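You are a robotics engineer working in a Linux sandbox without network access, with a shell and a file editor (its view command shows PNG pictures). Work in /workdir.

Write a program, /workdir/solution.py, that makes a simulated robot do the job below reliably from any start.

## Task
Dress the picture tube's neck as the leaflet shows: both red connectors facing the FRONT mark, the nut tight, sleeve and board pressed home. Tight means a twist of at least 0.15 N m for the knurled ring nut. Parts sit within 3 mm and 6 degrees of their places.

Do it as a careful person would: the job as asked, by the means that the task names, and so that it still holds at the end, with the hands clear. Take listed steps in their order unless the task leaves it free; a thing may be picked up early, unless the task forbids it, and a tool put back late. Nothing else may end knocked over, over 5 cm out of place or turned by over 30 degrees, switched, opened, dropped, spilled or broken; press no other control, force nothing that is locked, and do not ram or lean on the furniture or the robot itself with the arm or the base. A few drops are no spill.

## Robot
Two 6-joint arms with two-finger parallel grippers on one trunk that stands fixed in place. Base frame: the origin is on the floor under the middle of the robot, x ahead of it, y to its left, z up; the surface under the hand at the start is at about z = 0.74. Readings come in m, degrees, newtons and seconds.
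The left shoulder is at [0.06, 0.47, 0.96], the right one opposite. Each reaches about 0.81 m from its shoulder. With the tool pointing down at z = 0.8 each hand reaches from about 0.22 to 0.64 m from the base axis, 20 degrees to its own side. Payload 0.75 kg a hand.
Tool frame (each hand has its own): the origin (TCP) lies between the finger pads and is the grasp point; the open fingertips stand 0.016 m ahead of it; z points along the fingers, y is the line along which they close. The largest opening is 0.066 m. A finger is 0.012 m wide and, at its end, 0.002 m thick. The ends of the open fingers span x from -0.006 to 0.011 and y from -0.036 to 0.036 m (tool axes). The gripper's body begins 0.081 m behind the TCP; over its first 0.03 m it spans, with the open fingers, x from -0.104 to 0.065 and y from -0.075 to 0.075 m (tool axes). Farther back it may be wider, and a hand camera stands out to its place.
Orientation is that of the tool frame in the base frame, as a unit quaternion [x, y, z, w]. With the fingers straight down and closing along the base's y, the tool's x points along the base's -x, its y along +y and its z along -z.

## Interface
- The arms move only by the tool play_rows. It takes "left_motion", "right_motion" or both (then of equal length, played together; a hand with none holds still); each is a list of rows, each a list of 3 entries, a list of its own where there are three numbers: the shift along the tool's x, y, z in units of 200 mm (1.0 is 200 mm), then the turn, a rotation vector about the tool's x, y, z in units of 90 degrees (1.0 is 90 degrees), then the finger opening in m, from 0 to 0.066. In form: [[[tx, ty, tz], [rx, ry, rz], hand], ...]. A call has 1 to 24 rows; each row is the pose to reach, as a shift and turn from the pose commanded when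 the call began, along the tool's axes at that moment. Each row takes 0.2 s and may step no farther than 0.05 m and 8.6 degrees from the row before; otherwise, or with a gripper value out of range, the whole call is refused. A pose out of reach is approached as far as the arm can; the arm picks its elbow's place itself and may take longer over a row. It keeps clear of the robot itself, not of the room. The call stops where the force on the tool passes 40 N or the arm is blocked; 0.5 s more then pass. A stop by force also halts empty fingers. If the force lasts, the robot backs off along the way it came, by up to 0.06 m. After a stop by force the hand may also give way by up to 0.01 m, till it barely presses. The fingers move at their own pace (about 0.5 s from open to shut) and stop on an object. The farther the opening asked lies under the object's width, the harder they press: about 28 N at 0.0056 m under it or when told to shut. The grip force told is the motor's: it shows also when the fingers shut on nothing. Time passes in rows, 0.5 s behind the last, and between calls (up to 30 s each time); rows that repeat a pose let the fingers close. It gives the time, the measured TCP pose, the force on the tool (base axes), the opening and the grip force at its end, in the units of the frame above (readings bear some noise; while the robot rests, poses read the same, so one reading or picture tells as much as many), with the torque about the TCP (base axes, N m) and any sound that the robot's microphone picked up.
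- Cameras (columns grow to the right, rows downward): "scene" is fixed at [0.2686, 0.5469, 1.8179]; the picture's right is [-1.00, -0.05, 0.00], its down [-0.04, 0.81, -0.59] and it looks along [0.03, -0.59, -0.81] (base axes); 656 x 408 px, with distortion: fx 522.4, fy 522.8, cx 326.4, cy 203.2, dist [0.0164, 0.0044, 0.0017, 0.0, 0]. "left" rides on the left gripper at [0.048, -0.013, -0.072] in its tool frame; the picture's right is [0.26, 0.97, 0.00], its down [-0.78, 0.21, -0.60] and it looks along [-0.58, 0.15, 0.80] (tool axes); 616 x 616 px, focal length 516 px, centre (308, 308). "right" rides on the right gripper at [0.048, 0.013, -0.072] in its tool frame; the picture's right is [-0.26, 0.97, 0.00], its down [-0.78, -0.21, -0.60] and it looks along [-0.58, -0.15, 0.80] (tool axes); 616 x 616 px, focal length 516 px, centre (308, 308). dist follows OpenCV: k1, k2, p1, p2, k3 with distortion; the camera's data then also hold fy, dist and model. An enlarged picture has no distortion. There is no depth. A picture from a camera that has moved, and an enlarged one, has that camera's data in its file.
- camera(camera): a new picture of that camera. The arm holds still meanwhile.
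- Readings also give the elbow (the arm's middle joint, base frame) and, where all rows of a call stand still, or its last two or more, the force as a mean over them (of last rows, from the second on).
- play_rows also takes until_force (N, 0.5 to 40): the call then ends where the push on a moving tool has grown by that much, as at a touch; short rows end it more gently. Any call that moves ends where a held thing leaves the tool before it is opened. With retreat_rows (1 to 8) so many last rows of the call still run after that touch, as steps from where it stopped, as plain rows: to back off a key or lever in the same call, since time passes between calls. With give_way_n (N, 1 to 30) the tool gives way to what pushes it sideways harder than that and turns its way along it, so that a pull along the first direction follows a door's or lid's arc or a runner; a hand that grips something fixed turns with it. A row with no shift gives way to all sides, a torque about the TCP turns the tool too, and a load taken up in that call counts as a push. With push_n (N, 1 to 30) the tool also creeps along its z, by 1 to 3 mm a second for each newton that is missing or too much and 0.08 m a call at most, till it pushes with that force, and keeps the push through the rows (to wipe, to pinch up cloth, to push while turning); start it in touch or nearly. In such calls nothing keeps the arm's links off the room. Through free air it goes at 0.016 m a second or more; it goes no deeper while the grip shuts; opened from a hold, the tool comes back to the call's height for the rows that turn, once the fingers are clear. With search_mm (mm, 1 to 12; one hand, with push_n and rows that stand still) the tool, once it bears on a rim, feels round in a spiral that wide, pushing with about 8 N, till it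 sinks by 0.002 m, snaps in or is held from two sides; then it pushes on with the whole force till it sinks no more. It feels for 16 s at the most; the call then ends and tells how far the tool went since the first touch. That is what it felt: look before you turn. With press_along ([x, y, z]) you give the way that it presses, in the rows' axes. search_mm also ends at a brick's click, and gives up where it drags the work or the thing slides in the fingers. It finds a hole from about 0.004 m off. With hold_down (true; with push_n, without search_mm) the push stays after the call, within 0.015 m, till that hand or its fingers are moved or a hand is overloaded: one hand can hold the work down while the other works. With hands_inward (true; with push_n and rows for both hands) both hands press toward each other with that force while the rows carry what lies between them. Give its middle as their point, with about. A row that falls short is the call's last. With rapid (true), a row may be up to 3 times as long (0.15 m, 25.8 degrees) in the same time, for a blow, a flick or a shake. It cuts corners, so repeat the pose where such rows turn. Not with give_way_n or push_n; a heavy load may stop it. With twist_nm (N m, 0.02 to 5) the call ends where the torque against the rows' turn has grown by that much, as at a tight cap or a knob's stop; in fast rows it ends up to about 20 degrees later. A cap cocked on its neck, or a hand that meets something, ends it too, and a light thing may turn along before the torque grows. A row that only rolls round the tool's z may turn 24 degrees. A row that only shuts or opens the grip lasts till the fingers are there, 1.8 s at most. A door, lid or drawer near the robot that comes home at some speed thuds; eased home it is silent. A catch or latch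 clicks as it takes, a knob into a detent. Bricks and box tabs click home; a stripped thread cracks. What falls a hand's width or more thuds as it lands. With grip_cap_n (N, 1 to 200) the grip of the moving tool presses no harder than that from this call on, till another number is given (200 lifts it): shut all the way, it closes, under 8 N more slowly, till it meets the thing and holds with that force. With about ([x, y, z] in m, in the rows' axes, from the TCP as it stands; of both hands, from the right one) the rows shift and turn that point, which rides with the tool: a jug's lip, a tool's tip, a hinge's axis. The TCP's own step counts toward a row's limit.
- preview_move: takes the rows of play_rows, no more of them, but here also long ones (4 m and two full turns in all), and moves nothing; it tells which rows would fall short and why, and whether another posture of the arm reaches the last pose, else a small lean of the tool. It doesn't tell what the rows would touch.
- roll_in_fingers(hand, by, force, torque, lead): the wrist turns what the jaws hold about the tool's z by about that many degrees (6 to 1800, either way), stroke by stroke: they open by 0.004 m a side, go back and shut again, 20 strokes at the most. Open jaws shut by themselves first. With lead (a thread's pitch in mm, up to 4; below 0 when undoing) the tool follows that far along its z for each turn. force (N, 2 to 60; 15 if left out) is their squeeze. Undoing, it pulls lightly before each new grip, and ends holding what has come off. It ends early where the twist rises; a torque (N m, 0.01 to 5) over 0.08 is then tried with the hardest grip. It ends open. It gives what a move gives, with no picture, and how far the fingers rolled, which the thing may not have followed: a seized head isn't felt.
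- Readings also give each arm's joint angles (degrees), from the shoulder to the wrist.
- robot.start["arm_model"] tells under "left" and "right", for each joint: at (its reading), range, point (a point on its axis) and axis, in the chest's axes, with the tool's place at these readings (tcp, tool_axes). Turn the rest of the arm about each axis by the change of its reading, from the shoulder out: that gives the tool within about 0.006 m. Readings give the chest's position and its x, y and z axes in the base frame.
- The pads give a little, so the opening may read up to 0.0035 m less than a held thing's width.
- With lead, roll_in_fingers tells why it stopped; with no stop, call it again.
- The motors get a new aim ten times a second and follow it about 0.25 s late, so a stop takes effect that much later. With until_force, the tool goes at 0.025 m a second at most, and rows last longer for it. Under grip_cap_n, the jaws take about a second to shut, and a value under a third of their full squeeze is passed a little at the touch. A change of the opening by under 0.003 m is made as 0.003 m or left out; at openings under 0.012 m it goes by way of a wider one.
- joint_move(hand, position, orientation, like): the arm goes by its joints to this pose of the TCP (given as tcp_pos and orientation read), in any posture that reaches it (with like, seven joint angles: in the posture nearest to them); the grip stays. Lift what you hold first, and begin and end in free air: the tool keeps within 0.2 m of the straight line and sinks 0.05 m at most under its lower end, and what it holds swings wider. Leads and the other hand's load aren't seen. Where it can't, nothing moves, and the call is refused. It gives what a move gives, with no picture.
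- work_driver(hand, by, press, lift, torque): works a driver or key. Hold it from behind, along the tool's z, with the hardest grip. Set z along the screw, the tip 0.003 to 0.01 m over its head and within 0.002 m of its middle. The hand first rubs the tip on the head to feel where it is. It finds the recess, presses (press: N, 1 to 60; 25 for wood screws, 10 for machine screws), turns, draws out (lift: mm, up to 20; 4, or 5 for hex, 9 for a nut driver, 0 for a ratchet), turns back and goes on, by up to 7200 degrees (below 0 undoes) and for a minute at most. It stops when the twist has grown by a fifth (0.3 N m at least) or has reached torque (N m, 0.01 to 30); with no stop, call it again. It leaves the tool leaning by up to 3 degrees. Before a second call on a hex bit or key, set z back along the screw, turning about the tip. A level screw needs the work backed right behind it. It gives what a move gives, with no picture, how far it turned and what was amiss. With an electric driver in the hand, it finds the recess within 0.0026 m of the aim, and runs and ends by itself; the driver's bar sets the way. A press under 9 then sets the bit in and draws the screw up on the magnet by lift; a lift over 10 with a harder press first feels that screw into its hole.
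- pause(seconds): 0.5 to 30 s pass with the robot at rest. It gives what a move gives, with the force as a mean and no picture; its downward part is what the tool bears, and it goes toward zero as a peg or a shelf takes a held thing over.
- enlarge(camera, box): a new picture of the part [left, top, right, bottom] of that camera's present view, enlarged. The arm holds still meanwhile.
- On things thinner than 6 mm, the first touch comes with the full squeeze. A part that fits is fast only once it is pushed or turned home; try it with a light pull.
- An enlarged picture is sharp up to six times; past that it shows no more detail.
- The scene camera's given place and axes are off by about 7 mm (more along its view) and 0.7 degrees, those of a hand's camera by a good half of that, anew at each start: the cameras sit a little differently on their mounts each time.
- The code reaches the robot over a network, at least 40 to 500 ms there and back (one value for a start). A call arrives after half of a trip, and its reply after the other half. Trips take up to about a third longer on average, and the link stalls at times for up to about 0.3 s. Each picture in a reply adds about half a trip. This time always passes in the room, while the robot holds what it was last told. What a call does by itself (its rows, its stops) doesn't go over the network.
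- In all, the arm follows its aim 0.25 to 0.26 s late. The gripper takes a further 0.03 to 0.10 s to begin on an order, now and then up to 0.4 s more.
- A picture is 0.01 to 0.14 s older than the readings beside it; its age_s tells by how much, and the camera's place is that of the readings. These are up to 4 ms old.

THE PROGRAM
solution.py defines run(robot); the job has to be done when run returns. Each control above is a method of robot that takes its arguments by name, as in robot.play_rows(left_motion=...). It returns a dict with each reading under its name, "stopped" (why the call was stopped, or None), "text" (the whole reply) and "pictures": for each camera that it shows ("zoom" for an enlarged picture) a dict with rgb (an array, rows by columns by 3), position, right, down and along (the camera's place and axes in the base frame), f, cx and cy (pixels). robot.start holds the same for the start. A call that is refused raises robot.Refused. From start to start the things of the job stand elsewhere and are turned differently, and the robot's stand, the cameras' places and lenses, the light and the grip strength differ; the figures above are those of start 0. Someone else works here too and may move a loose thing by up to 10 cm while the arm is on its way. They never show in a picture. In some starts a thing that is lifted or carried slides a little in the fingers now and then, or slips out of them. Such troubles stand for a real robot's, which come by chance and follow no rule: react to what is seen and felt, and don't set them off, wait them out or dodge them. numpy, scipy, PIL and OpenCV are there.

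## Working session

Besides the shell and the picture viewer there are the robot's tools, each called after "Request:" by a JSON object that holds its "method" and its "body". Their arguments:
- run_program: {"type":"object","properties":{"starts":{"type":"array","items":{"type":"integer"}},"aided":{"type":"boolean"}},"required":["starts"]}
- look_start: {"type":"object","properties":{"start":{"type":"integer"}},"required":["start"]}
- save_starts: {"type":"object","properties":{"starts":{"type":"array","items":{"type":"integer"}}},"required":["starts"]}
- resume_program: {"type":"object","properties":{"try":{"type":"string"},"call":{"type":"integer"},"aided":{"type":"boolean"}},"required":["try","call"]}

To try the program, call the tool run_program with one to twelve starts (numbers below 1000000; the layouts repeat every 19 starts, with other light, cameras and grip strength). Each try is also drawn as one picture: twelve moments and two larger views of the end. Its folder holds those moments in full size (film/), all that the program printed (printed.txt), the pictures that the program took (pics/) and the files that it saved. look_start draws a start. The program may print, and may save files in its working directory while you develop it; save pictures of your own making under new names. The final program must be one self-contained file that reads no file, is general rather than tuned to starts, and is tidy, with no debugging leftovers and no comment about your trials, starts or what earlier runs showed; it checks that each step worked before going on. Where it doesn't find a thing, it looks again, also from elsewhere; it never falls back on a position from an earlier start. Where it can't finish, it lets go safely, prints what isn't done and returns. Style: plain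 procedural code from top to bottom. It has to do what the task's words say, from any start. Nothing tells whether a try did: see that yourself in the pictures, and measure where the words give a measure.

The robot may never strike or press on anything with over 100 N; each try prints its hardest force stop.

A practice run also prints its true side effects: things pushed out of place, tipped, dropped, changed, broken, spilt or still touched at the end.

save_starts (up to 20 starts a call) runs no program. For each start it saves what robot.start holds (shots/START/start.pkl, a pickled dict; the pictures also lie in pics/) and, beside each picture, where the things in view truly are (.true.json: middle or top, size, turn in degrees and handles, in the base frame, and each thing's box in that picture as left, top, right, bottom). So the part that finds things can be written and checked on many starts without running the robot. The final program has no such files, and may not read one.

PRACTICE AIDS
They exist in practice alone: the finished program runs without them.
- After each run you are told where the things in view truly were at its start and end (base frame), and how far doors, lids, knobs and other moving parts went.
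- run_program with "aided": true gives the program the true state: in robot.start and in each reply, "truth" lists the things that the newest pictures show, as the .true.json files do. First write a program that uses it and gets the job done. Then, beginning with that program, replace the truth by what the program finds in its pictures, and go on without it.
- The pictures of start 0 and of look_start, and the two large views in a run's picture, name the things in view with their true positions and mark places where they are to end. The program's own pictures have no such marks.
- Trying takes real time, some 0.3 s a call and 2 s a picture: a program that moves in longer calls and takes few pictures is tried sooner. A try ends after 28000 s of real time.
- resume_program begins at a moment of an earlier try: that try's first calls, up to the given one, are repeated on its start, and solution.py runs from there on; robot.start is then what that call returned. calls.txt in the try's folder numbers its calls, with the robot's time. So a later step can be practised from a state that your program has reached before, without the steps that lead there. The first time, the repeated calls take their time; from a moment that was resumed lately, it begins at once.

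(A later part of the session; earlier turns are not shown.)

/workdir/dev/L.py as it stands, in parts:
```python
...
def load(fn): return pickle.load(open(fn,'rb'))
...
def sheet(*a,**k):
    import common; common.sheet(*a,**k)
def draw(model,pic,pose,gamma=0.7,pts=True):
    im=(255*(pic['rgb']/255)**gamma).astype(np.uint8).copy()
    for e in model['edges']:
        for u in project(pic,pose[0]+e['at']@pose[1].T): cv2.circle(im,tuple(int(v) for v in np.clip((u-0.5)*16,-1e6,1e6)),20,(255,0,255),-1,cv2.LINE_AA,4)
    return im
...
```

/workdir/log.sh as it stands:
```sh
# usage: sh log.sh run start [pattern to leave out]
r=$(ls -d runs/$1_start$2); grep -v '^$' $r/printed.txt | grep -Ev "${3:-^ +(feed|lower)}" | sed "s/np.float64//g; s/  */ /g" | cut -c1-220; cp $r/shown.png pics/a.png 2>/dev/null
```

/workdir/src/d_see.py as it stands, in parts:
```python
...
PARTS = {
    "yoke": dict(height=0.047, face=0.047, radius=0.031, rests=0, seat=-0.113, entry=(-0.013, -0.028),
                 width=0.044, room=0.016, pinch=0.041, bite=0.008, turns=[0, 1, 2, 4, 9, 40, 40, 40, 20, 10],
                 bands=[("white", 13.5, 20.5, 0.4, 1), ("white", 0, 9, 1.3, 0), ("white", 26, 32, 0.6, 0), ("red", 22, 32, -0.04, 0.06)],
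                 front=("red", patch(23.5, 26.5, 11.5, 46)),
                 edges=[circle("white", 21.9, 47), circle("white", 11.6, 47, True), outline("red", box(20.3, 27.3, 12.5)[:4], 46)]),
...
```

Request:
{"method": "run_program", "body": {"starts": [23,26,31,35], "aided": true}}

```text
start 23: the program ran to its end; ended at 466 s after 242 calls; force stops 0; side effects: wj yoke is still touched; wj yoke was dropped, not set down; picture: runs/030_start23/film.png
truly, at the start (base frame, m): deflection yoke middle [0.581, 0.093, 0.763], turned 124.0 degrees; purity ring middle [0.503, -0.33, 0.76], turned -95.0 degrees; four-pole ring middle [0.549, -0.205, 0.76], turned -130.0 degrees; six-pole ring middle [0.526, -0.268, 0.76], turned -105.0 degrees; magnet sleeve middle [0.482, 0.218, 0.756], turned -32.0 degrees; knurled ring nut middle [0.3, -0.16, 0.745], turned -156.0 degrees; neck board middle [0.291, 0.196, 0.754], turned -118.0 degrees
truly, at the end (base frame, m): deflection yoke middle [0.101, -0.057, 0.165], turned -157.0 degrees; purity ring middle [0.503, -0.33, 0.76], turned -95.0 degrees; four-pole ring middle [0.549, -0.205, 0.76], turned -130.0 degrees; six-pole ring middle [0.526, -0.268, 0.76], turned -105.0 degrees; magnet sleeve middle [0.482, 0.218, 0.756], turned -32.0 degrees; knurled ring nut middle [0.3, -0.16, 0.745], turned -156.0 degrees; neck board middle [0.291, 0.196, 0.754], turned -118.0 degrees

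start 26: the program ran to its end; ended at 678 s after 404 calls; force stops 0; side effects: none; picture: runs/030_start26/film.png
truly, at the start (base frame, m): deflection yoke middle [0.525, -0.271, 0.763], turned -120.0 degrees; purity ring middle [0.243, -0.494, 0.76], turned -94.0 degrees; four-pole ring middle [0.287, -0.367, 0.76], turned -129.0 degrees; six-pole ring middle [0.265, -0.431, 0.76], turned -104.0 degrees; magnet sleeve middle [0.641, -0.153, 0.756], turned -154.0 degrees; knurled ring nut middle [0.232, -0.221, 0.745], turned 100.0 degrees; neck board middle [0.46, 0.088, 0.754], turned 155.0 degrees; leaflet middle [0.598, -0.464, 0.873], turned -129.0 degrees; peg board middle [0.268, -0.432, 0.752], turned -109.0 degrees
truly, at the end (base frame, m): deflection yoke middle [0.388, -0.189, 0.856], turned -139.0 degrees; purity ring middle [0.243, -0.494, 0.76], turned -94.0 degrees; four-pole ring middle [0.287, -0.367, 0.76], turned -129.0 degrees; six-pole ring middle [0.265, -0.431, 0.76], turned -104.0 degrees; magnet sleeve middle [0.587, -0.14, 0.756], turned -160.0 degrees; knurled ring nut middle [0.232, -0.221, 0.745], turned 100.0 degrees; neck board middle [0.46, 0.088, 0.754], turned 155.0 degrees; peg board middle [0.268, -0.432, 0.752], turned -109.0 degrees; leaflet middle [0.598, -0.464, 0.873], turned -129.0 degrees

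start 31: the program ran to its end; ended at 939 s after 615 calls; force stops 0; side effects: none; picture: runs/030_start31/film.png
truly, at the start (base frame, m): deflection yoke middle [0.501, -0.043, 0.763], turned 48.0 degrees; purity ring middle [0.475, -0.324, 0.76], turned -87.0 degrees; four-pole ring middle [0.502, -0.193, 0.76], turned -122.0 degrees; six-pole ring middle [0.489, -0.259, 0.76], turned -97.0 degrees; magnet sleeve middle [0.364, 0.238, 0.756], turned -32.0 degrees; knurled ring nut middle [0.351, -0.147, 0.745], turned 146.0 degrees; neck board middle [0.25, 0.109, 0.754], turned 179.0 degrees; peg board middle [0.492, -0.259, 0.752], turned -102.0 degrees
truly, at the end (base frame, m): deflection yoke middle [0.359, -0.01, 0.856], turned -90.0 degrees; purity ring middle [0.354, -0.011, 0.891], turned -89.0 degrees; four-pole ring middle [0.354, -0.01, 0.895], turned -90.0 degrees; six-pole ring middle [0.355, -0.01, 0.899], turned -90.0 degrees; magnet sleeve middle [0.358, -0.01, 0.896], turned 10.0 degrees; knurled ring nut middle [0.358, -0.01, 0.907], turned 139.0 degrees; neck board middle [0.358, -0.01, 0.949], turned -89.0 degrees

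start 35: the program ran to its end; ended at 926 s after 571 calls; force stops 0; side effects: none; picture: runs/030_start35/film.png
truly, at the start (base frame, m): deflection yoke middle [0.44, 0.05, 0.763], turned -158.0 degrees; purity ring middle [0.391, -0.406, 0.76], turned -78.0 degrees; four-pole ring middle [0.397, -0.272, 0.76], turned -113.0 degrees; six-pole ring middle [0.394, -0.34, 0.76], turned -88.0 degrees; magnet sleeve middle [0.399, 0.132, 0.756], turned -97.0 degrees; knurled ring nut middle [0.235, -0.318, 0.745], turned -86.0 degrees; neck board middle [0.299, 0.143, 0.754], turned -129.0 degrees; peg board middle [0.397, -0.34, 0.752], turned -93.0 degrees
truly, at the end (base frame, m): deflection yoke middle [0.358, -0.111, 0.856], turned -87.0 degrees; purity ring middle [0.354, -0.111, 0.891], turned -89.0 degrees; four-pole ring middle [0.355, -0.11, 0.895], turned -90.0 degrees; six-pole ring middle [0.355, -0.11, 0.899], turned -93.0 degrees; magnet sleeve middle [0.358, -0.11, 0.896], turned -65.0 degrees; knurled ring nut middle [0.358, -0.11, 0.907], turned -154.0 degrees; neck board middle [0.358, -0.11, 0.949], turned -89.0 degrees; peg board middle [0.398, -0.339, 0.752], turned -93.0 degrees
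```

```bash
cd /workdir; sh log.sh 030 23 | head -60; echo; sh log.sh 030 26 | head -70
```

```text
cradle score 1.1848447
cap rays [(0.2), (0.09), (0.14), (0.43), (0.09), (6.99), (0.21)]
cap rays [(0.2), (0.09), (0.14), (0.43), (0.09), (6.99), (0.21)]
cap rays [(0.21), (0.1), (0.02), (0.07), (0.19), (0.1), (0.27)]
cap [ 0.4557 -0.0112 0.9467] -179.9 other [ 1.1 -0. -0.5]
found yoke [0.577 0.091 0.741] 38 votes 9.9
found sleeve [0.481 0.217 0.741] 0 votes 10.2
found orange ring [ 0.503 -0.331 0.759] 176 votes 12.4
found blue ring [ 0.549 -0.207 0.759] 140 votes 14.3
found green ring [ 0.527 -0.269 0.759] 166 votes 14.3
found nut [ 0.297 -0.161 0.741] 0 votes 7.4
found board [0.291 0.197 0.741] 154 votes 5.6
CHECKPOINT stock 190.4
leg yoke left lean 21 turn 270 cost 77 [0.26 0. 0.7407]
#0 inspect yoke [2.5 1. 1. ] -2.1 votes 0.87 agree 0.87
leg yoke left lean 28 turn 270 cost 79 [0.26 0. 0.7407]
#1 inspect yoke [ 0.1 0.1 -0.1] -1.6 votes 0.79 agree 0.93
#2 inspect yoke [ 0.1 -0.2 -0.1] -0.1 votes 0.82 agree 0.85
#3 held yoke [20.4 -2.6 46.3] moved [-0.9 -2.5 0. ] [-0.2 -0.3 1.5] agree 0.80 open 49.5
#4 held yoke [20.6 -2.6 46.1] moved [ 0.2 0. -0.2] [-1.1 0.1 -2. ] agree 0.76 open 49.5
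#5 held yoke [20.4 -2.6 46.3] moved [-0.1 -0. 0.2] [ 1. -0. 1.9] agree 0.84 open 49.5
leg yoke right lean 28 turn 200 cost 22 None
#6 inspect yoke [-0.7 -0.5 0.5] 0.0 votes 0.27 agree 0.74
#7 inspect yoke [-0.1 0.1 -0.1] 9.9 votes 0.25 agree 0.66
#8 held yoke [20.6 0. 46.5] moved [ 0.1 -0.5 0.2] [ 0.1 0.1 -0.1] agree 0.57 open 43.6
#9 held yoke [20.6 0.1 47.3] moved [-0. 0.1 0.8] [-0.2 -0.5 -0.1] agree 0.72 open 43.2
HEARD thud, thud stopped in row 6 (right hand): the held thing left the tool; the commanded pose is now the measured one 290.5
Looking again: the right arm was stopped: stopped in row 6 (right hand): the held thing left the tool; the commanded pose is now the measured one.
TROUBLE ['dress', 'mount', 'fetch', 'pick', 'move']
CHECKPOINT trouble1 291.7
TRUTH yoke [0.101, -0.057, 0.165] -157.0 tilt 101
found yoke [ 0.297 -0.189 0.741] 0 votes 0.5
found sleeve [0.481 0.217 0.741] 0 votes 7.7
found orange ring [ 0.503 -0.331 0.759] 178 votes 9.6
found blue ring [ 0.551 -0.209 0.759] 142 votes 7.8
found green ring [ 0.527 -0.271 0.759] 164 votes 8.9
found nut [ 0.299 -0.161 0.741] 0 votes 6.5
found board [0.291 0.197 0.741] 152 votes 5.2
found yoke [ 0.291 -0.155 0.741] 0 votes 0.4
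found sleeve [0.481 0.217 0.741] 0 votes 7.4
found orange ring [ 0.503 -0.331 0.759] 176 votes 8.4
found blue ring [ 0.549 -0.209 0.759] 138 votes 7.3
found green ring [ 0.527 -0.271 0.759] 164 votes 7.8
found nut [ 0.297 -0.161 0.741] 0 votes 2.9
found board [0.291 0.195 0.741] 154 votes 1.5
Stopped, because the yoke is nowhere to be seen. Not done: yoke, sleeve, orange ring, blue ring, green ring, nut, board.

cradle score 1.06719
cap rays [(0.19), (0.18), (0.15)]
cap rays [(0.19), (0.18), (0.15)]
cap [ 0.3943 -0.1879 0.9473] 134.9 other [0. 0. 0.]
found yoke [ 0.533 -0.269 0.741] 152 votes 10.8
found sleeve [ 0.645 -0.153 0.741] 0 votes 10.0
found orange ring [ 0.255 -0.493 0.759] 176 votes 5.5
found blue ring [ 0.297 -0.369 0.759] 138 votes 8.1
found green ring [ 0.277 -0.431 0.759] 164 votes 5.5
found nut [ 0.239 -0.219 0.741] 0 votes 6.9
found board [0.465 0.091 0.741] 60 votes 8.2
CHECKPOINT stock 138.8
leg yoke right lean 0 turn 0 cost 3 None
#0 inspect yoke [-0.2 -0.1 1.4] -2.1 votes 0.85 agree 0.99
#1 inspect yoke [-0. -0.1 -0.3] 2.0 votes 0.78 agree 0.78
#2 held yoke [ 0.8 0.1 48.1] moved [ 0.2 0.9 -0.3] [-0.1 0.3 2.1] agree 0.87 open 43.5
#3 held yoke [ 0.5 0. 48.1] moved [-0.3 -0. 0. ] [ 0.1 -0.5 -0.1] agree 0.66 open 43.5
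#4 held yoke [ 0.7 0.2 49. ] moved [0.2 0.1 0.9] [-0.2 0.4 -0.1] agree 0.64 open 43.2
bottom yoke 0.3 snaps 0
#5 on neck yoke [1.4 0.3 0.8] [ 0.1 -0.6 0.1] agree 0.36
CHECKPOINT yoke 191.6
leg sleeve right lean 35 turn 40 cost 31 None
#6 inspect sleeve [-18. -18. 0.] 0.0 votes 0.00 agree 0.00
Looking again: the sleeve is not where it was.
TROUBLE ['dress', 'mount', 'fetch', 'pick', 'inspect']
CHECKPOINT trouble1 200.1
TRUTH sleeve [0.587, -0.14, 0.756] -160.0 tilt 0
found sleeve [ 0.591 -0.139 0.741] 0 votes 7.6
found orange ring [ 0.255 -0.493 0.759] 174 votes 6.0
found blue ring [ 0.297 -0.367 0.759] 142 votes 8.3
found green ring [ 0.277 -0.431 0.759] 164 votes 5.7
found nut [ 0.239 -0.221 0.741] 0 votes 6.4
found board [0.465 0.089 0.741] 62 votes 8.5
leg sleeve right lean 21 turn 50 cost 21 None
#7 inspect sleeve [ 4.8 1.7 -1.8] -0.0 votes 0.67 agree 0.23
Looking again: the sleeve is not where it was.
TROUBLE ['dress', 'mount', 'fetch', 'pick', 'inspect']
CHECKPOINT trouble2 292.3
TRUTH sleeve [0.587, -0.14, 0.756] -160.0 tilt 0
found sleeve [ 0.591 -0.139 0.741] 0 votes 7.6
found orange ring [ 0.255 -0.493 0.759] 174 votes 6.0
found blue ring [ 0.297 -0.367 0.759] 142 votes 8.3
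found green ring [ 0.277 -0.431 0.759] 164 votes 5.7
found nut [ 0.239 -0.221 0.741] 0 votes 6.3
found board [0.465 0.091 0.741] 60 votes 8.5
leg sleeve right lean 21 turn 50 cost 21 None
#8 inspect sleeve [ 4.7 1.7 -1.8] -0.0 votes 0.67 agree 0.23
Looking again: the sleeve is not where it was.
TROUBLE ['dress', 'mount', 'fetch', 'pick', 'inspect']
CHECKPOINT trouble3 383.9
TRUTH sleeve [0.587, -0.14, 0.756] -160.0 tilt 0
found sleeve [ 0.591 -0.139 0.741] 0 votes 7.5
found orange ring [ 0.255 -0.493 0.759] 174 votes 6.0
found blue ring [ 0.297 -0.369 0.759] 138 votes 8.3
found green ring [ 0.277 -0.431 0.759] 164 votes 5.8
found nut [ 0.239 -0.221 0.741] 0 votes 6.5
found board [0.465 0.089 0.741] 62 votes 8.3
leg sleeve right lean 21 turn 50 cost 21 None
#9 inspect sleeve [ 4.5 2.6 -2.5] -0.0 votes 0.65 agree 0.26
#10 inspect sleeve [-0.2 -1.9 -0.2] -0.0 votes 0.59 agree 0.14
Looking again: the sleeve is not where it was.
TROUBLE ['dress', 'mount', 'fetch', 'pick', 'inspect']
CHECKPOINT trouble4 479.6
TRUTH sleeve [0.587, -0.14, 0.756] -160.0 tilt 0
found sleeve [ 0.591 -0.141 0.741] 0 votes 6.1
found orange ring [ 0.255 -0.493 0.759] 174 votes 4.4
found blue ring [ 0.297 -0.367 0.759] 142 votes 8.2
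found green ring [ 0.277 -0.431 0.759] 164 votes 5.7
found nut [ 0.241 -0.219 0.741] 0 votes 3.2
found board [0.465 0.089 0.741] 62 votes 8.6
```

View /workdir/runs/030_start23/shown.png

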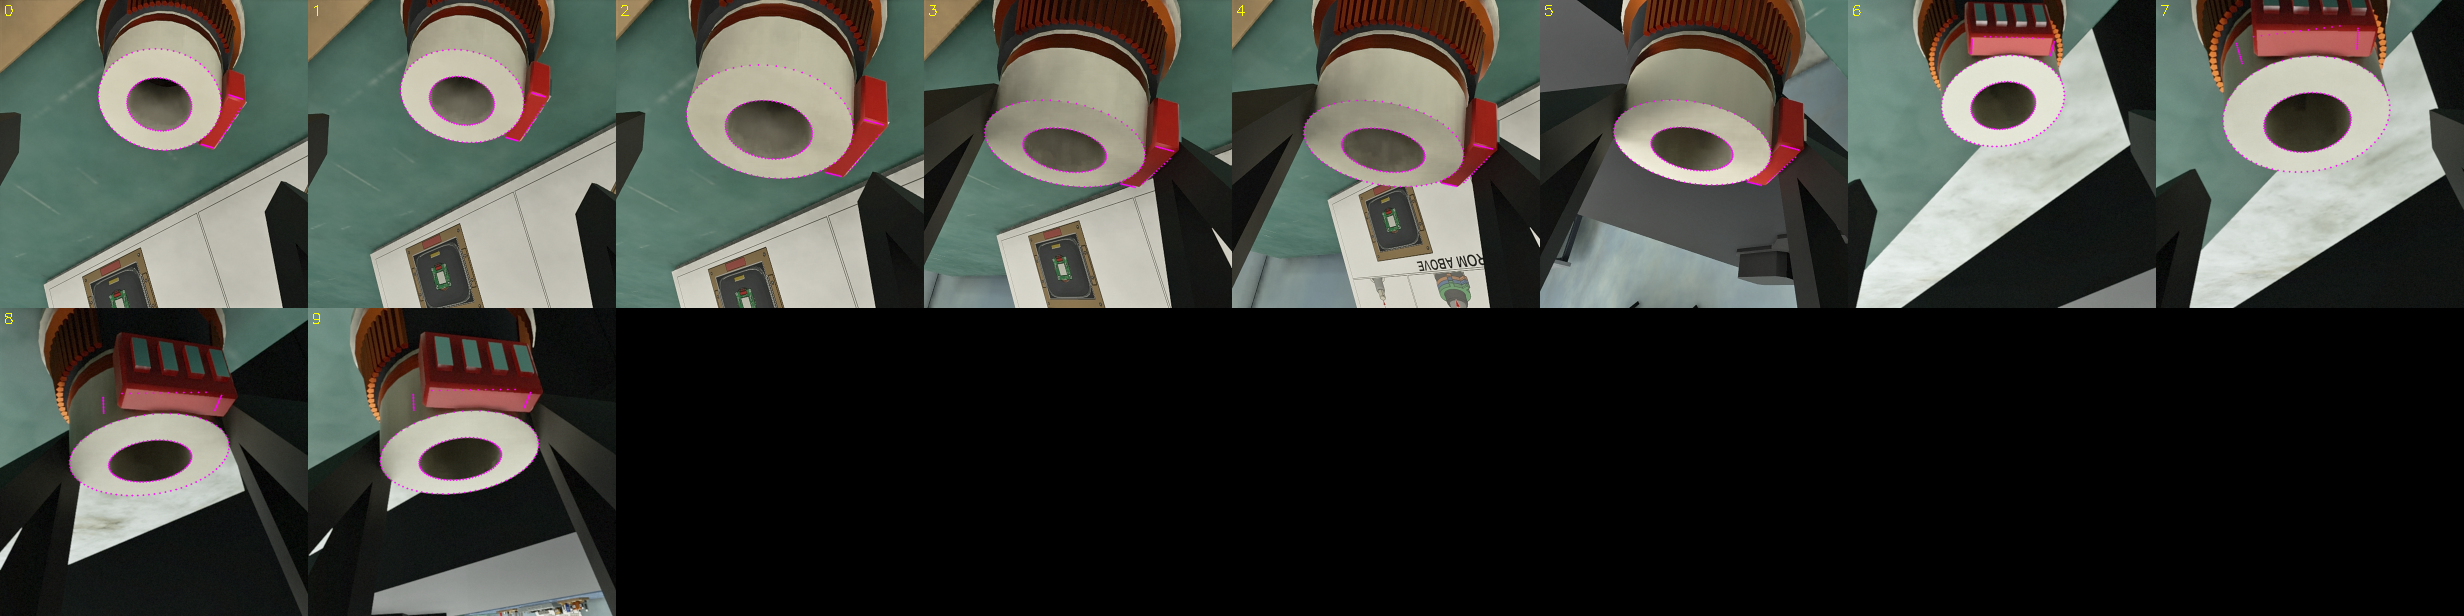

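```bash
cd /workdir; sh log.sh 030 31 | grep -v -E "^found|^cap|CHECKP"; echo; tail -n +95 runs/030_start23/calls.txt | head -50 | cut -c1-200
```

```text
cradle score 1.2779195
leg yoke right lean 21 turn 90 cost 73 [ 0.31 -0.2 0.7379]
#0 inspect yoke [ 1.2 -1.1 0.2] -0.3 votes 0.92 agree 0.93
#1 inspect yoke [ 0.2 -0.1 -0.2] 0.1 votes 0.95 agree 0.88
#2 held yoke [15.9 3.6 47.2] moved [ 0. 3.5 -0.4] [-0.6 0.3 -0.5] agree 0.70 open 49.5
#3 held yoke [16.3 3.6 47. ] moved [ 0.3 0.1 -0.2] [0.2 0.4 0.7] agree 0.60 open 49.5
#4 held yoke [16.1 3.6 47.1] moved [-0.2 -0. 0.1] [-0.4 -0.2 -1.3] agree 1.00 open 49.5
leg yoke right lean 14 turn 200 cost 12 None
#5 inspect yoke [-0.1 1. 1.7] 0.3 votes 0.98 agree 0.92
#6 inspect yoke [-0. -0.3 -0.5] 0.0 votes 0.99 agree 0.92
#7 held yoke [10. 0.2 49.4] moved [ 0.3 0.4 -0.5] [ 0.1 -0.1 -0.4] agree 0.86 open 42.8
#8 held yoke [10. 0.3 49.4] moved [ 0. 0. -0.] [-0. -0. -0.] agree 0.86 open 42.8
#9 held yoke [10.3 0.4 49.2] moved [ 0.3 0.1 -0.2] [-0. 0.2 0.3] agree 0.76 open 42.8
bottom yoke 0.8 snaps 0
#10 on neck yoke [-0.2 -0. 0.3] [ 0.1 0.2 -1.1] agree 0.64
leg sleeve left lean 7 turn 260 cost 9 None
#11 inspect sleeve [-0.3 3.9 0.7] -0.0 votes 0.95 agree 0.82
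#12 inspect sleeve [-0.1 0.1 -0.6] -0.0 votes 0.70 agree 0.81
#13 held sleeve [ 2.8 -0.3 28.8] moved [-0.4 -1. 0.4] [ 0. -0. -0.] agree 0.74 open 27.6
#14 held sleeve [ 2.8 -0.3 28.8] moved [-0. 0. 0.] [-0. 0. 0.] agree 0.74 open 27.6
#15 held sleeve [ 2.8 -0.4 28.8] moved [-0. -0. 0.] [ 0. -0. -0.] agree 0.69 open 27.6
HEARD snap None 339.9
bottom sleeve -2.5 snaps 1
#16 on neck sleeve [-0.3 0.3 0.8] [0.2 0.2 0. ] agree 0.45
leg orange ring right lean 7 turn 220 cost 24 None
#17 inspect orange ring [-0.7 0.1 0.9] -1.5 votes 1.00 agree 0.60
#18 inspect orange ring [-0.2 -0.2 0. ] -0.1 votes 1.00 agree 0.59
#19 held orange ring [-0.4 0.2 13.9] moved [ 0.3 0.7 -0.2] [-0.6 0.3 -7.1] agree 0.55 open 43.0
#20 held orange ring [-0.4 0.1 13.9] moved [-0.1 -0. 0.1] [-0.3 0.1 0.2] agree 0.74 open 43.0
#21 held orange ring [-0.6 0.1 14.3] moved [-0.2 -0.1 0.4] [ 0.1 -0.3 -2. ] agree 0.64 open 43.0
bottom orange ring 1.0 snaps 1
#22 on neck orange ring [-0.3 -0.8 0.6] [-0.1 0.5 -1.7] agree 0.50
leg blue ring right lean 0 turn 140 cost 27 None
#23 inspect blue ring [0.2 0.4 0.4] 0.6 votes 1.00 agree 0.62
#24 inspect blue ring [ 0.1 0.2 -0. ] -1.3 votes 1.00 agree 0.53
#25 held blue ring [ 1.5 0.2 15.2] moved [ 1. -1.1 0.8] [-0.6 0.3 4.3] agree 0.57 open 42.8
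#26 held blue ring [ 1.3 0.1 15.5] moved [-0.2 -0. 0.3] [ 0.4 -0.4 2.3] agree 0.77 open 42.8
#27 held blue ring [ 1.3 0.1 15.6] moved [ 0. -0. 0.] [ 0. -0.1 -1.4] agree 0.86 open 42.8
HELD UP blue ring -34.8
#28 held blue ring [ 1.3 0.1 15.5] moved [ 0. 0. -0.] [0.3 0. 0.3] agree 0.83 open 42.8
bottom blue ring 1.7 snaps 1
#29 on neck blue ring [-0.5 0.6 0.7] [-0.4 -0. -0.9] agree 0.49
leg green ring right lean 0 turn 0 cost 13 None
#30 inspect green ring [-0.2 1.8 0.3] 3.0 votes 0.84 agree 0.53
#31 inspect green ring [-0. -0.1 0.2] -1.7 votes 0.84 agree 0.52
#32 held green ring [-1.1 0. 14.7] moved [-0.3 -0.3 -0.6] [-0.5 -0.1 -0.7] agree 0.45 open 43.0
#33 held green ring [-1.2 0.1 14.8] moved [-0. 0. 0.1] [ 0.4 -0.4 0.2] agree 0.67 open 43.0
#34 held green ring [-1.1 0.1 14.6] moved [ 0.1 0. -0.2] [-0.3 -0. 0.3] agree 0.61 open 43.0
bottom green ring 2.6 snaps 1
#35 on neck green ring [ 0.5 -0.5 0.7] [-0.1 -0.2 -1.5] agree 0.53
leg nut right lean 14 turn 90 cost 13 None
#36 inspect nut [ 1. -0.5 0.8] -0.0 votes 0.99 agree 0.97
#37 inspect nut [-0. 0.2 -0.3] 0.0 votes 0.99 agree 0.97
#38 held nut [ 2.9 0.1 20. ] moved [ 0.2 0.1 -0.2] [-0.1 0.1 0. ] agree 0.95 open 39.8
#39 held nut [ 2.9 0.1 20. ] moved [ 0. 0. -0.] [ 0. 0. -0.] agree 0.94 open 39.8
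#40 held nut [ 2.9 0.2 20. ] moved [ 0. 0. -0.] [ 0. 0.1 -0. ] agree 0.85 open 39.8
bottom nut 4.6 snaps 1
#41 on neck nut [-0.2 -0. 4.8] [ 0.1 0.1 -0. ] agree 0.60
stroke [ 0. 60. 160.]
 stroke [0.07 0.04 0.05 0.04 0.03 0.07 0.04 0.03 0.03 0.03 0.04] [ -0.5 -1.3 -24.3] lag [ 2. -0.5 -9.3] 0.3 F [ 0. 0. -4.] o 39.8
 stroke [ 0. 0.01 0.03 0.05 0. 0.05 0.06 0.03 0.04 0.02 -0.01] [ -0.1 0.2 -24.8] lag [ 2.4 -1.5 1.2] -0.1 F [ 0. -0. 1.] o 39.1
 stroke [0.03 0.03 0.04 0.04 0.05 0.06 0.05 0.04 0.04 0.02 0.06] [ 0.1 0. -25.2] lag [3.1 0.2 0.8] -0.0 F [-3. -5. -0.] o 39.8
 stroke [ 0.04 0.02 0.04 0.05 0.03 0.08 0.04 -0.01 0.03 0.03 0.03] [ -0.5 -1.9 -25.7] lag [ 4.2 -1.2 -12.3] 0.0 F [4. 6. 0.] o 38.9
 stroke [0.05 0.01 0.04 0.03 0.04 0.08 0.03 0.02 0.03 0.02 0.04] [ -0.4 -1.4 -21.5] lag [ 1.2 0.7 -1.5] 0.4 F [1. 3. 3.] o 39.8
 stroke [ 0. 0.04 0.03 0.03 -0.01 0.04 0.01 0.02 0.03 0.04 0.01] [ -0.3 -0.8 -24.2] lag [ 2.2 -2.2 -8.5] 0.2 F [ 2. 2. -1.] o 38.6
 stroke [0. 0.06 0.08 0.06 0.07 0.2 0.19 0.24 0.32] [ -0. -0.2 -23.8] lag [ 1.2 0.4 -0. ] 2.0 F [-2. -3. 3.] o 40.0
#42 on neck nut [-0.1 0.1 0.1] [-0.3 0.1 -0. ] agree 0.65
leg board left lean 0 turn 180 cost 62 [0.27 0.17 0.7379]
#43 inspect board [ 18.6 -17.4 0. ] 0.0 votes 0.00 agree 0.00
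Looking again: the board is not where it was.
TROUBLE ['dress', 'mount', 'fetch', 'pick', 'inspect']
TRUTH board [0.321, 0.164, 0.754] 176.0 tilt 0
leg board left lean 14 turn 180 cost 19 None
#44 inspect board [-0.5 0.1 -0.8] -5.0 votes 0.94 agree 0.61
#45 inspect board [ 0.6 -0.5 0.1] -0.1 votes 0.89 agree 0.58
#46 held board [ 6. 0.1 37.6] moved [-0.2 0.1 0.3] [-0.4 -0.4 0.3] agree 0.62 open 26.9
#47 held board [ 6. 0.1 37.7] moved [-0.1 0.1 0. ] [-0.2 -0.1 -0.1] agree 0.63 open 26.9
#48 held board [ 6.2 -0.2 37.6] moved [ 0.2 -0.3 -0.1] [0.7 0.2 0.5] agree 0.57 open 26.9
HEARD snap None 923.9
bottom board -0.1 snaps 2
#49 on neck board [ 0.3 -0.1 1. ] [-0.9 -0.4 0.6] agree 0.57
The neck is dressed.

95 190.4 s pause
96 204.4 s play_rows
97 204.6 s enlarge
98 206.9 s play_rows
99 218.6 s play_rows
100 218.8 s enlarge
101 221.7 s play_rows
102 222.8 s play_rows
103 223.1 s enlarge
104 225.2 s play_rows
105 226.7 s play_rows
106 226.9 s enlarge
107 228.0 s play_rows
108 229.5 s play_rows
109 229.7 s enlarge
110 232.0 s play_rows
111 236.3 s play_rows
112 236.6 s enlarge
113 242.2 s play_rows
114 244.4 s play_rows
115 245.5 s play_rows
116 246.6 s play_rows
117 247.9 s play_rows
118 249.1 s play_rows
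119 250.2 s play_rows
120 251.3 s play_rows
121 252.4 s play_rows
122 253.6 s play_rows
123 255.1 s play_rows
124 256.0 s play_rows
125 257.6 s play_rows
126 259.9 s play_rows
127 266.2 s play_rows
128 267.6 s play_rows
129 273.1 s play_rows
130 276.0 s play_rows
131 276.2 s enlarge
132 279.4 s play_rows
133 279.6 s enlarge
134 281.6 s play_rows
135 282.8 s play_rows
136 283.9 s play_rows
137 285.4 s play_rows
138 285.6 s enlarge
139 286.7 s play_rows
140 288.2 s play_rows
141 288.5 s enlarge
142 290.5 s play_rows
143 291.7 s pause
144 291.9 s camera
```

```bash
cd /workdir; sh log.sh 030 35 | grep -v -E "^found|^cap|CHECKP"
```

```text
cradle score 1.0842857
leg yoke left lean 35 turn 150 cost 35 None
#0 inspect yoke [ 2. 2.8 -0.6] 1.2 votes 0.87 agree 0.91
#1 inspect yoke [-0. -0.2 0. ] -1.3 votes 0.93 agree 0.92
#2 held yoke [26.7 -0.3 44.5] moved [0. 1.3 0.6] [-0.7 -0.3 -1.3] agree 0.78 open 43.3
#3 held yoke [26.7 -0.3 44.6] moved [-0.1 0. 0.1] [-0. -0. 0.] agree 0.79 open 43.3
#4 held yoke [26.9 -0.4 44.4] moved [ 0.2 -0.1 -0.2] [1. 0.1 1.4] agree 0.66 open 43.3
bottom yoke 0.7 snaps 0
#5 on neck yoke [-0.6 -1.3 0.4] [-0.6 0.5 1.2] agree 0.54
leg sleeve left lean 35 turn 260 cost 24 None
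#6 inspect sleeve [-0.5 3.7 -1. ] 0.0 votes 0.63 agree 0.79
#7 inspect sleeve [-0. -0.2 0.1] 0.0 votes 0.56 agree 0.83
#8 held sleeve [13.8 -0.1 27.7] moved [ 0. -1.1 0.3] [ 0.1 -0.2 -0. ] agree 0.75 open 27.8
#9 held sleeve [13.7 -0.1 27.7] moved [-0. -0. 0.1] [ 0. 0. -0.] agree 0.79 open 27.8
#10 held sleeve [13.8 -0.1 27.7] moved [0. 0. 0.] [ 0. 0. -0.] agree 0.83 open 27.8
HEARD snap None 319.6
bottom sleeve -3.5 snaps 1
#11 on neck sleeve [-0.6 0.7 0.6] [-0.1 0.3 -0. ] agree 0.51
leg orange ring right lean 0 turn 220 cost 18 None
#12 inspect orange ring [0.9 0.2 1.2] 1.6 votes 1.00 agree 0.64
#13 inspect orange ring [-0.1 -0.1 0.2] -2.4 votes 1.00 agree 0.59
#14 held orange ring [ 1.5 0.2 12.9] moved [ 0.8 0.5 -0.7] [ 0.2 0.5 -3.4] agree 0.52 open 42.8
#15 held orange ring [ 1.6 0.1 13.3] moved [ 0.1 -0.1 0.5] [-0.2 -0.9 3. ] agree 0.72 open 42.6
#16 held orange ring [ 3.2 0.1 13.6] moved [1.6 0.1 0.2] [ 0.4 -2.1 3.2] agree 0.75 open 42.1
bottom orange ring 2.4 snaps 1
#17 on neck orange ring [-0.1 -0.5 0.4] [-0.1 -0.1 2.1] agree 0.48
leg blue ring right lean 0 turn 320 cost 15 None
#18 inspect blue ring [-1.1 0.3 0.4] 0.4 votes 1.00 agree 0.54
#19 inspect blue ring [ 0. -0.2 0.3] -1.4 votes 1.00 agree 0.51
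#20 held blue ring [-0.3 0.1 12.9] moved [ 0.1 0.7 -0.6] [-0.3 0.2 -1.3] agree 0.44 open 41.8
#21 held blue ring [-0.5 0.1 13.1] moved [-0.2 -0. 0.2] [-0.1 -0.5 -0.2] agree 0.55 open 41.8
#22 held blue ring [-0.5 0.1 13.2] moved [ 0. -0. 0.1] [-0. 0.3 0.1] agree 0.64 open 41.8
bottom blue ring 3.5 snaps 1
#23 on neck blue ring [ 0.3 -0.1 0.6] [ 0.1 -0.4 -1.7] agree 0.48
leg green ring right lean 0 turn 0 cost 6 None
#24 inspect green ring [-0.9 0.7 0.9] 1.3 votes 0.90 agree 0.58
leg green ring right lean 0 turn 0 cost 6 None
#25 inspect green ring [ 0.1 0.1 -0.2] -2.1 votes 0.92 agree 0.56
#26 inspect green ring [-0.1 -0.3 0.3] 1.6 votes 0.89 agree 0.48
#27 held green ring [ 0.2 0.1 14. ] moved [-0.1 0.7 -0.2] [-1. -0.6 1.1] agree 0.44 open 42.9
#28 held green ring [ 0.2 0.2 13.9] moved [ 0.1 0.1 -0.1] [0.7 0.1 0.3] agree 0.71 open 42.9
#29 held green ring [ 0.2 0.2 14. ] moved [-0. 0. 0.1] [-0.2 -0.1 4.8] agree 0.70 open 42.8
bottom green ring 2.6 snaps 1
#30 on neck green ring [ 0.6 -0.3 0.3] [-0. 0.4 -1.1] agree 0.34
leg nut right lean 7 turn 190 cost 10 None
#31 inspect nut [ 0.9 -0.4 1.3] 0.0 votes 1.00 agree 0.97
#32 inspect nut [-0.2 0.5 0.1] 0.0 votes 0.98 agree 0.98
#33 held nut [ 0.8 0.3 19.3] moved [-0.4 -0.2 0.4] [-0.3 -0.3 0. ] agree 0.85 open 39.8
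#34 held nut [ 0.8 0.3 19.2] moved [-0. 0. -0.1] [-0. -0.2 0. ] agree 0.90 open 39.8
#35 held nut [ 0.8 0.3 19.2] moved [ 0. 0. -0.1] [-0. -0.1 0. ] agree 0.81 open 39.4
bottom nut 3.9 snaps 1
#36 on neck nut [-0.2 -0.4 4.4] [-0.3 0.3 0. ] agree 0.65
stroke [ 0. 60. 160.]
 stroke [ 0.01 0.03 -0.02 -0.01 0.01 0.03 0.05 0.07 0.09 0.03 0.07] [ -0.4 -0.8 -25. ] lag [ 0.8 -1.1 1.9] 0.4 F [-1. -3. 2.] o 39.9
 stroke [0.04 0.1 0.04 0.04 0.06 0.04 0.07 0.05 0.02 0.03 0.03] [ 0. -0. -24.2] lag [-0.7 -0.5 0.1] 0.5 F [1. 3. 5.] o 38.5
 stroke [0.04 0.04 0.05 0.04 0.06 0.07 0.05 0.07 0.07 0.08 0.07] [ 0.2 0.1 -25.6] lag [ 0.6 -0.9 -0.9] 0.5 F [1. 0. 2.] o 39.8
 stroke [ 0.05 -0.02 0.02 0.06 0.01 0.05 0.02 0.03 0.04 0.02 0.04] [ 0.1 0.5 -25.5] lag [-2.1 -1.1 -6.3] 0.3 F [ 1. 2. -1.] o 38.5
 stroke [0.04 0. 0.01 0.07 0.04 0.09 0.08 0.04 0.06 0.05 0.06] [ -0.1 -0.3 -23.9] lag [ 0.3 -1.7 2.5] 0.3 F [-2. -4. 0.] o 39.8
 stroke [ 0.01 0.06 0.04 -0.02 0.03 0.01 0.01 0.02 0.03 0.03 0.07] [ -0.1 -0.3 -24.4] lag [-0.4 -0.7 4.4] 0.5 F [-2. -1. 3.] o 38.7
 stroke [0.01 0.02 0.02 0.02 0.04 0.05 0.03 0.02 0.07 0.21 0.25 0.33] [ -0.2 -0. -23.5] lag [ 0.3 -2.1 -5.3] 1.9 F [2. 0. 1.] o 39.8
#37 on neck nut [ 0.1 -0.2 -0.2] [-0.5 0.1 0. ] agree 0.58
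leg board left lean 0 turn 180 cost 46 [0.31 0.07 0.7392]
#38 inspect board [-0.8 -2.3 -0.2] 0.1 votes 0.95 agree 0.64
#39 inspect board [ 0.2 0.2 -0.6] -0.2 votes 0.94 agree 0.66
#40 held board [-1.1 -0.2 36.2] moved [-0.1 -0.2 -0. ] [0.2 0. 0.3] agree 0.67 open 26.8
#41 held board [-1.1 -0.3 36.3] moved [ 0. -0. 0.1] [0. 0.2 0.1] agree 0.64 open 26.8
#42 held board [-0.3 0.1 37.2] moved [0.8 0.4 0.9] [-0.9 1.9 -0.4] agree 0.61 open 26.8
leg board right lean 14 turn 0 cost 17 None
#43 inspect board [ 0. -0.7 -0.5] -0.2 votes 0.73 agree 0.57
#44 inspect board [-0.1 -0.3 0.2] -0.2 votes 0.59 agree 0.49
#45 held board [ 3.7 0.2 38.2] moved [-1. 0.3 2.1] [ 0.2 -1.7 0.5] agree 0.41 open 26.8
#46 held board [ 3.7 0.2 38.2] moved [-0. -0. -0.] [-0. 0. 0.] agree 0.41 open 26.8
#47 held board [ 4.4 -0.4 38. ] moved [ 0.7 -0.6 -0.1] [1.4 1.1 0.9] agree 0.33 open 26.8
HELD UP board -1.5
#48 held board [ 4.4 -0.4 38.1] moved [-0. 0. 0.] [-0. -0. 0.] agree 0.33 open 26.8
HEARD snap None 908.7
bottom board -0.3 snaps 2
#49 on neck board [-0.2 -0.4 1.3] [-0.2 1.1 1.5] agree 0.55
The neck is dressed.
```

```bash
cd /workdir; ls runs/030_start23/film; python3 - <<'E'
import sys; sys.path.insert(0,'/workdir/dev')
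from L import *
F=load('runs/030_start26/fits.pkl')
sheet([draw(PARTS[F[i][0]],F[i][1],F[i][2]) for i in (5,7,10)],'pics/a.png',3,0.85)
E
```

```text
00_0s.png
01_20s.png
02_46s.png
03_64s.png
04_104s.png
05_130s.png
06_190s.png
07_232s.png
08_288s.png
09_328s.png
10_415s.png
11_466s.png
```

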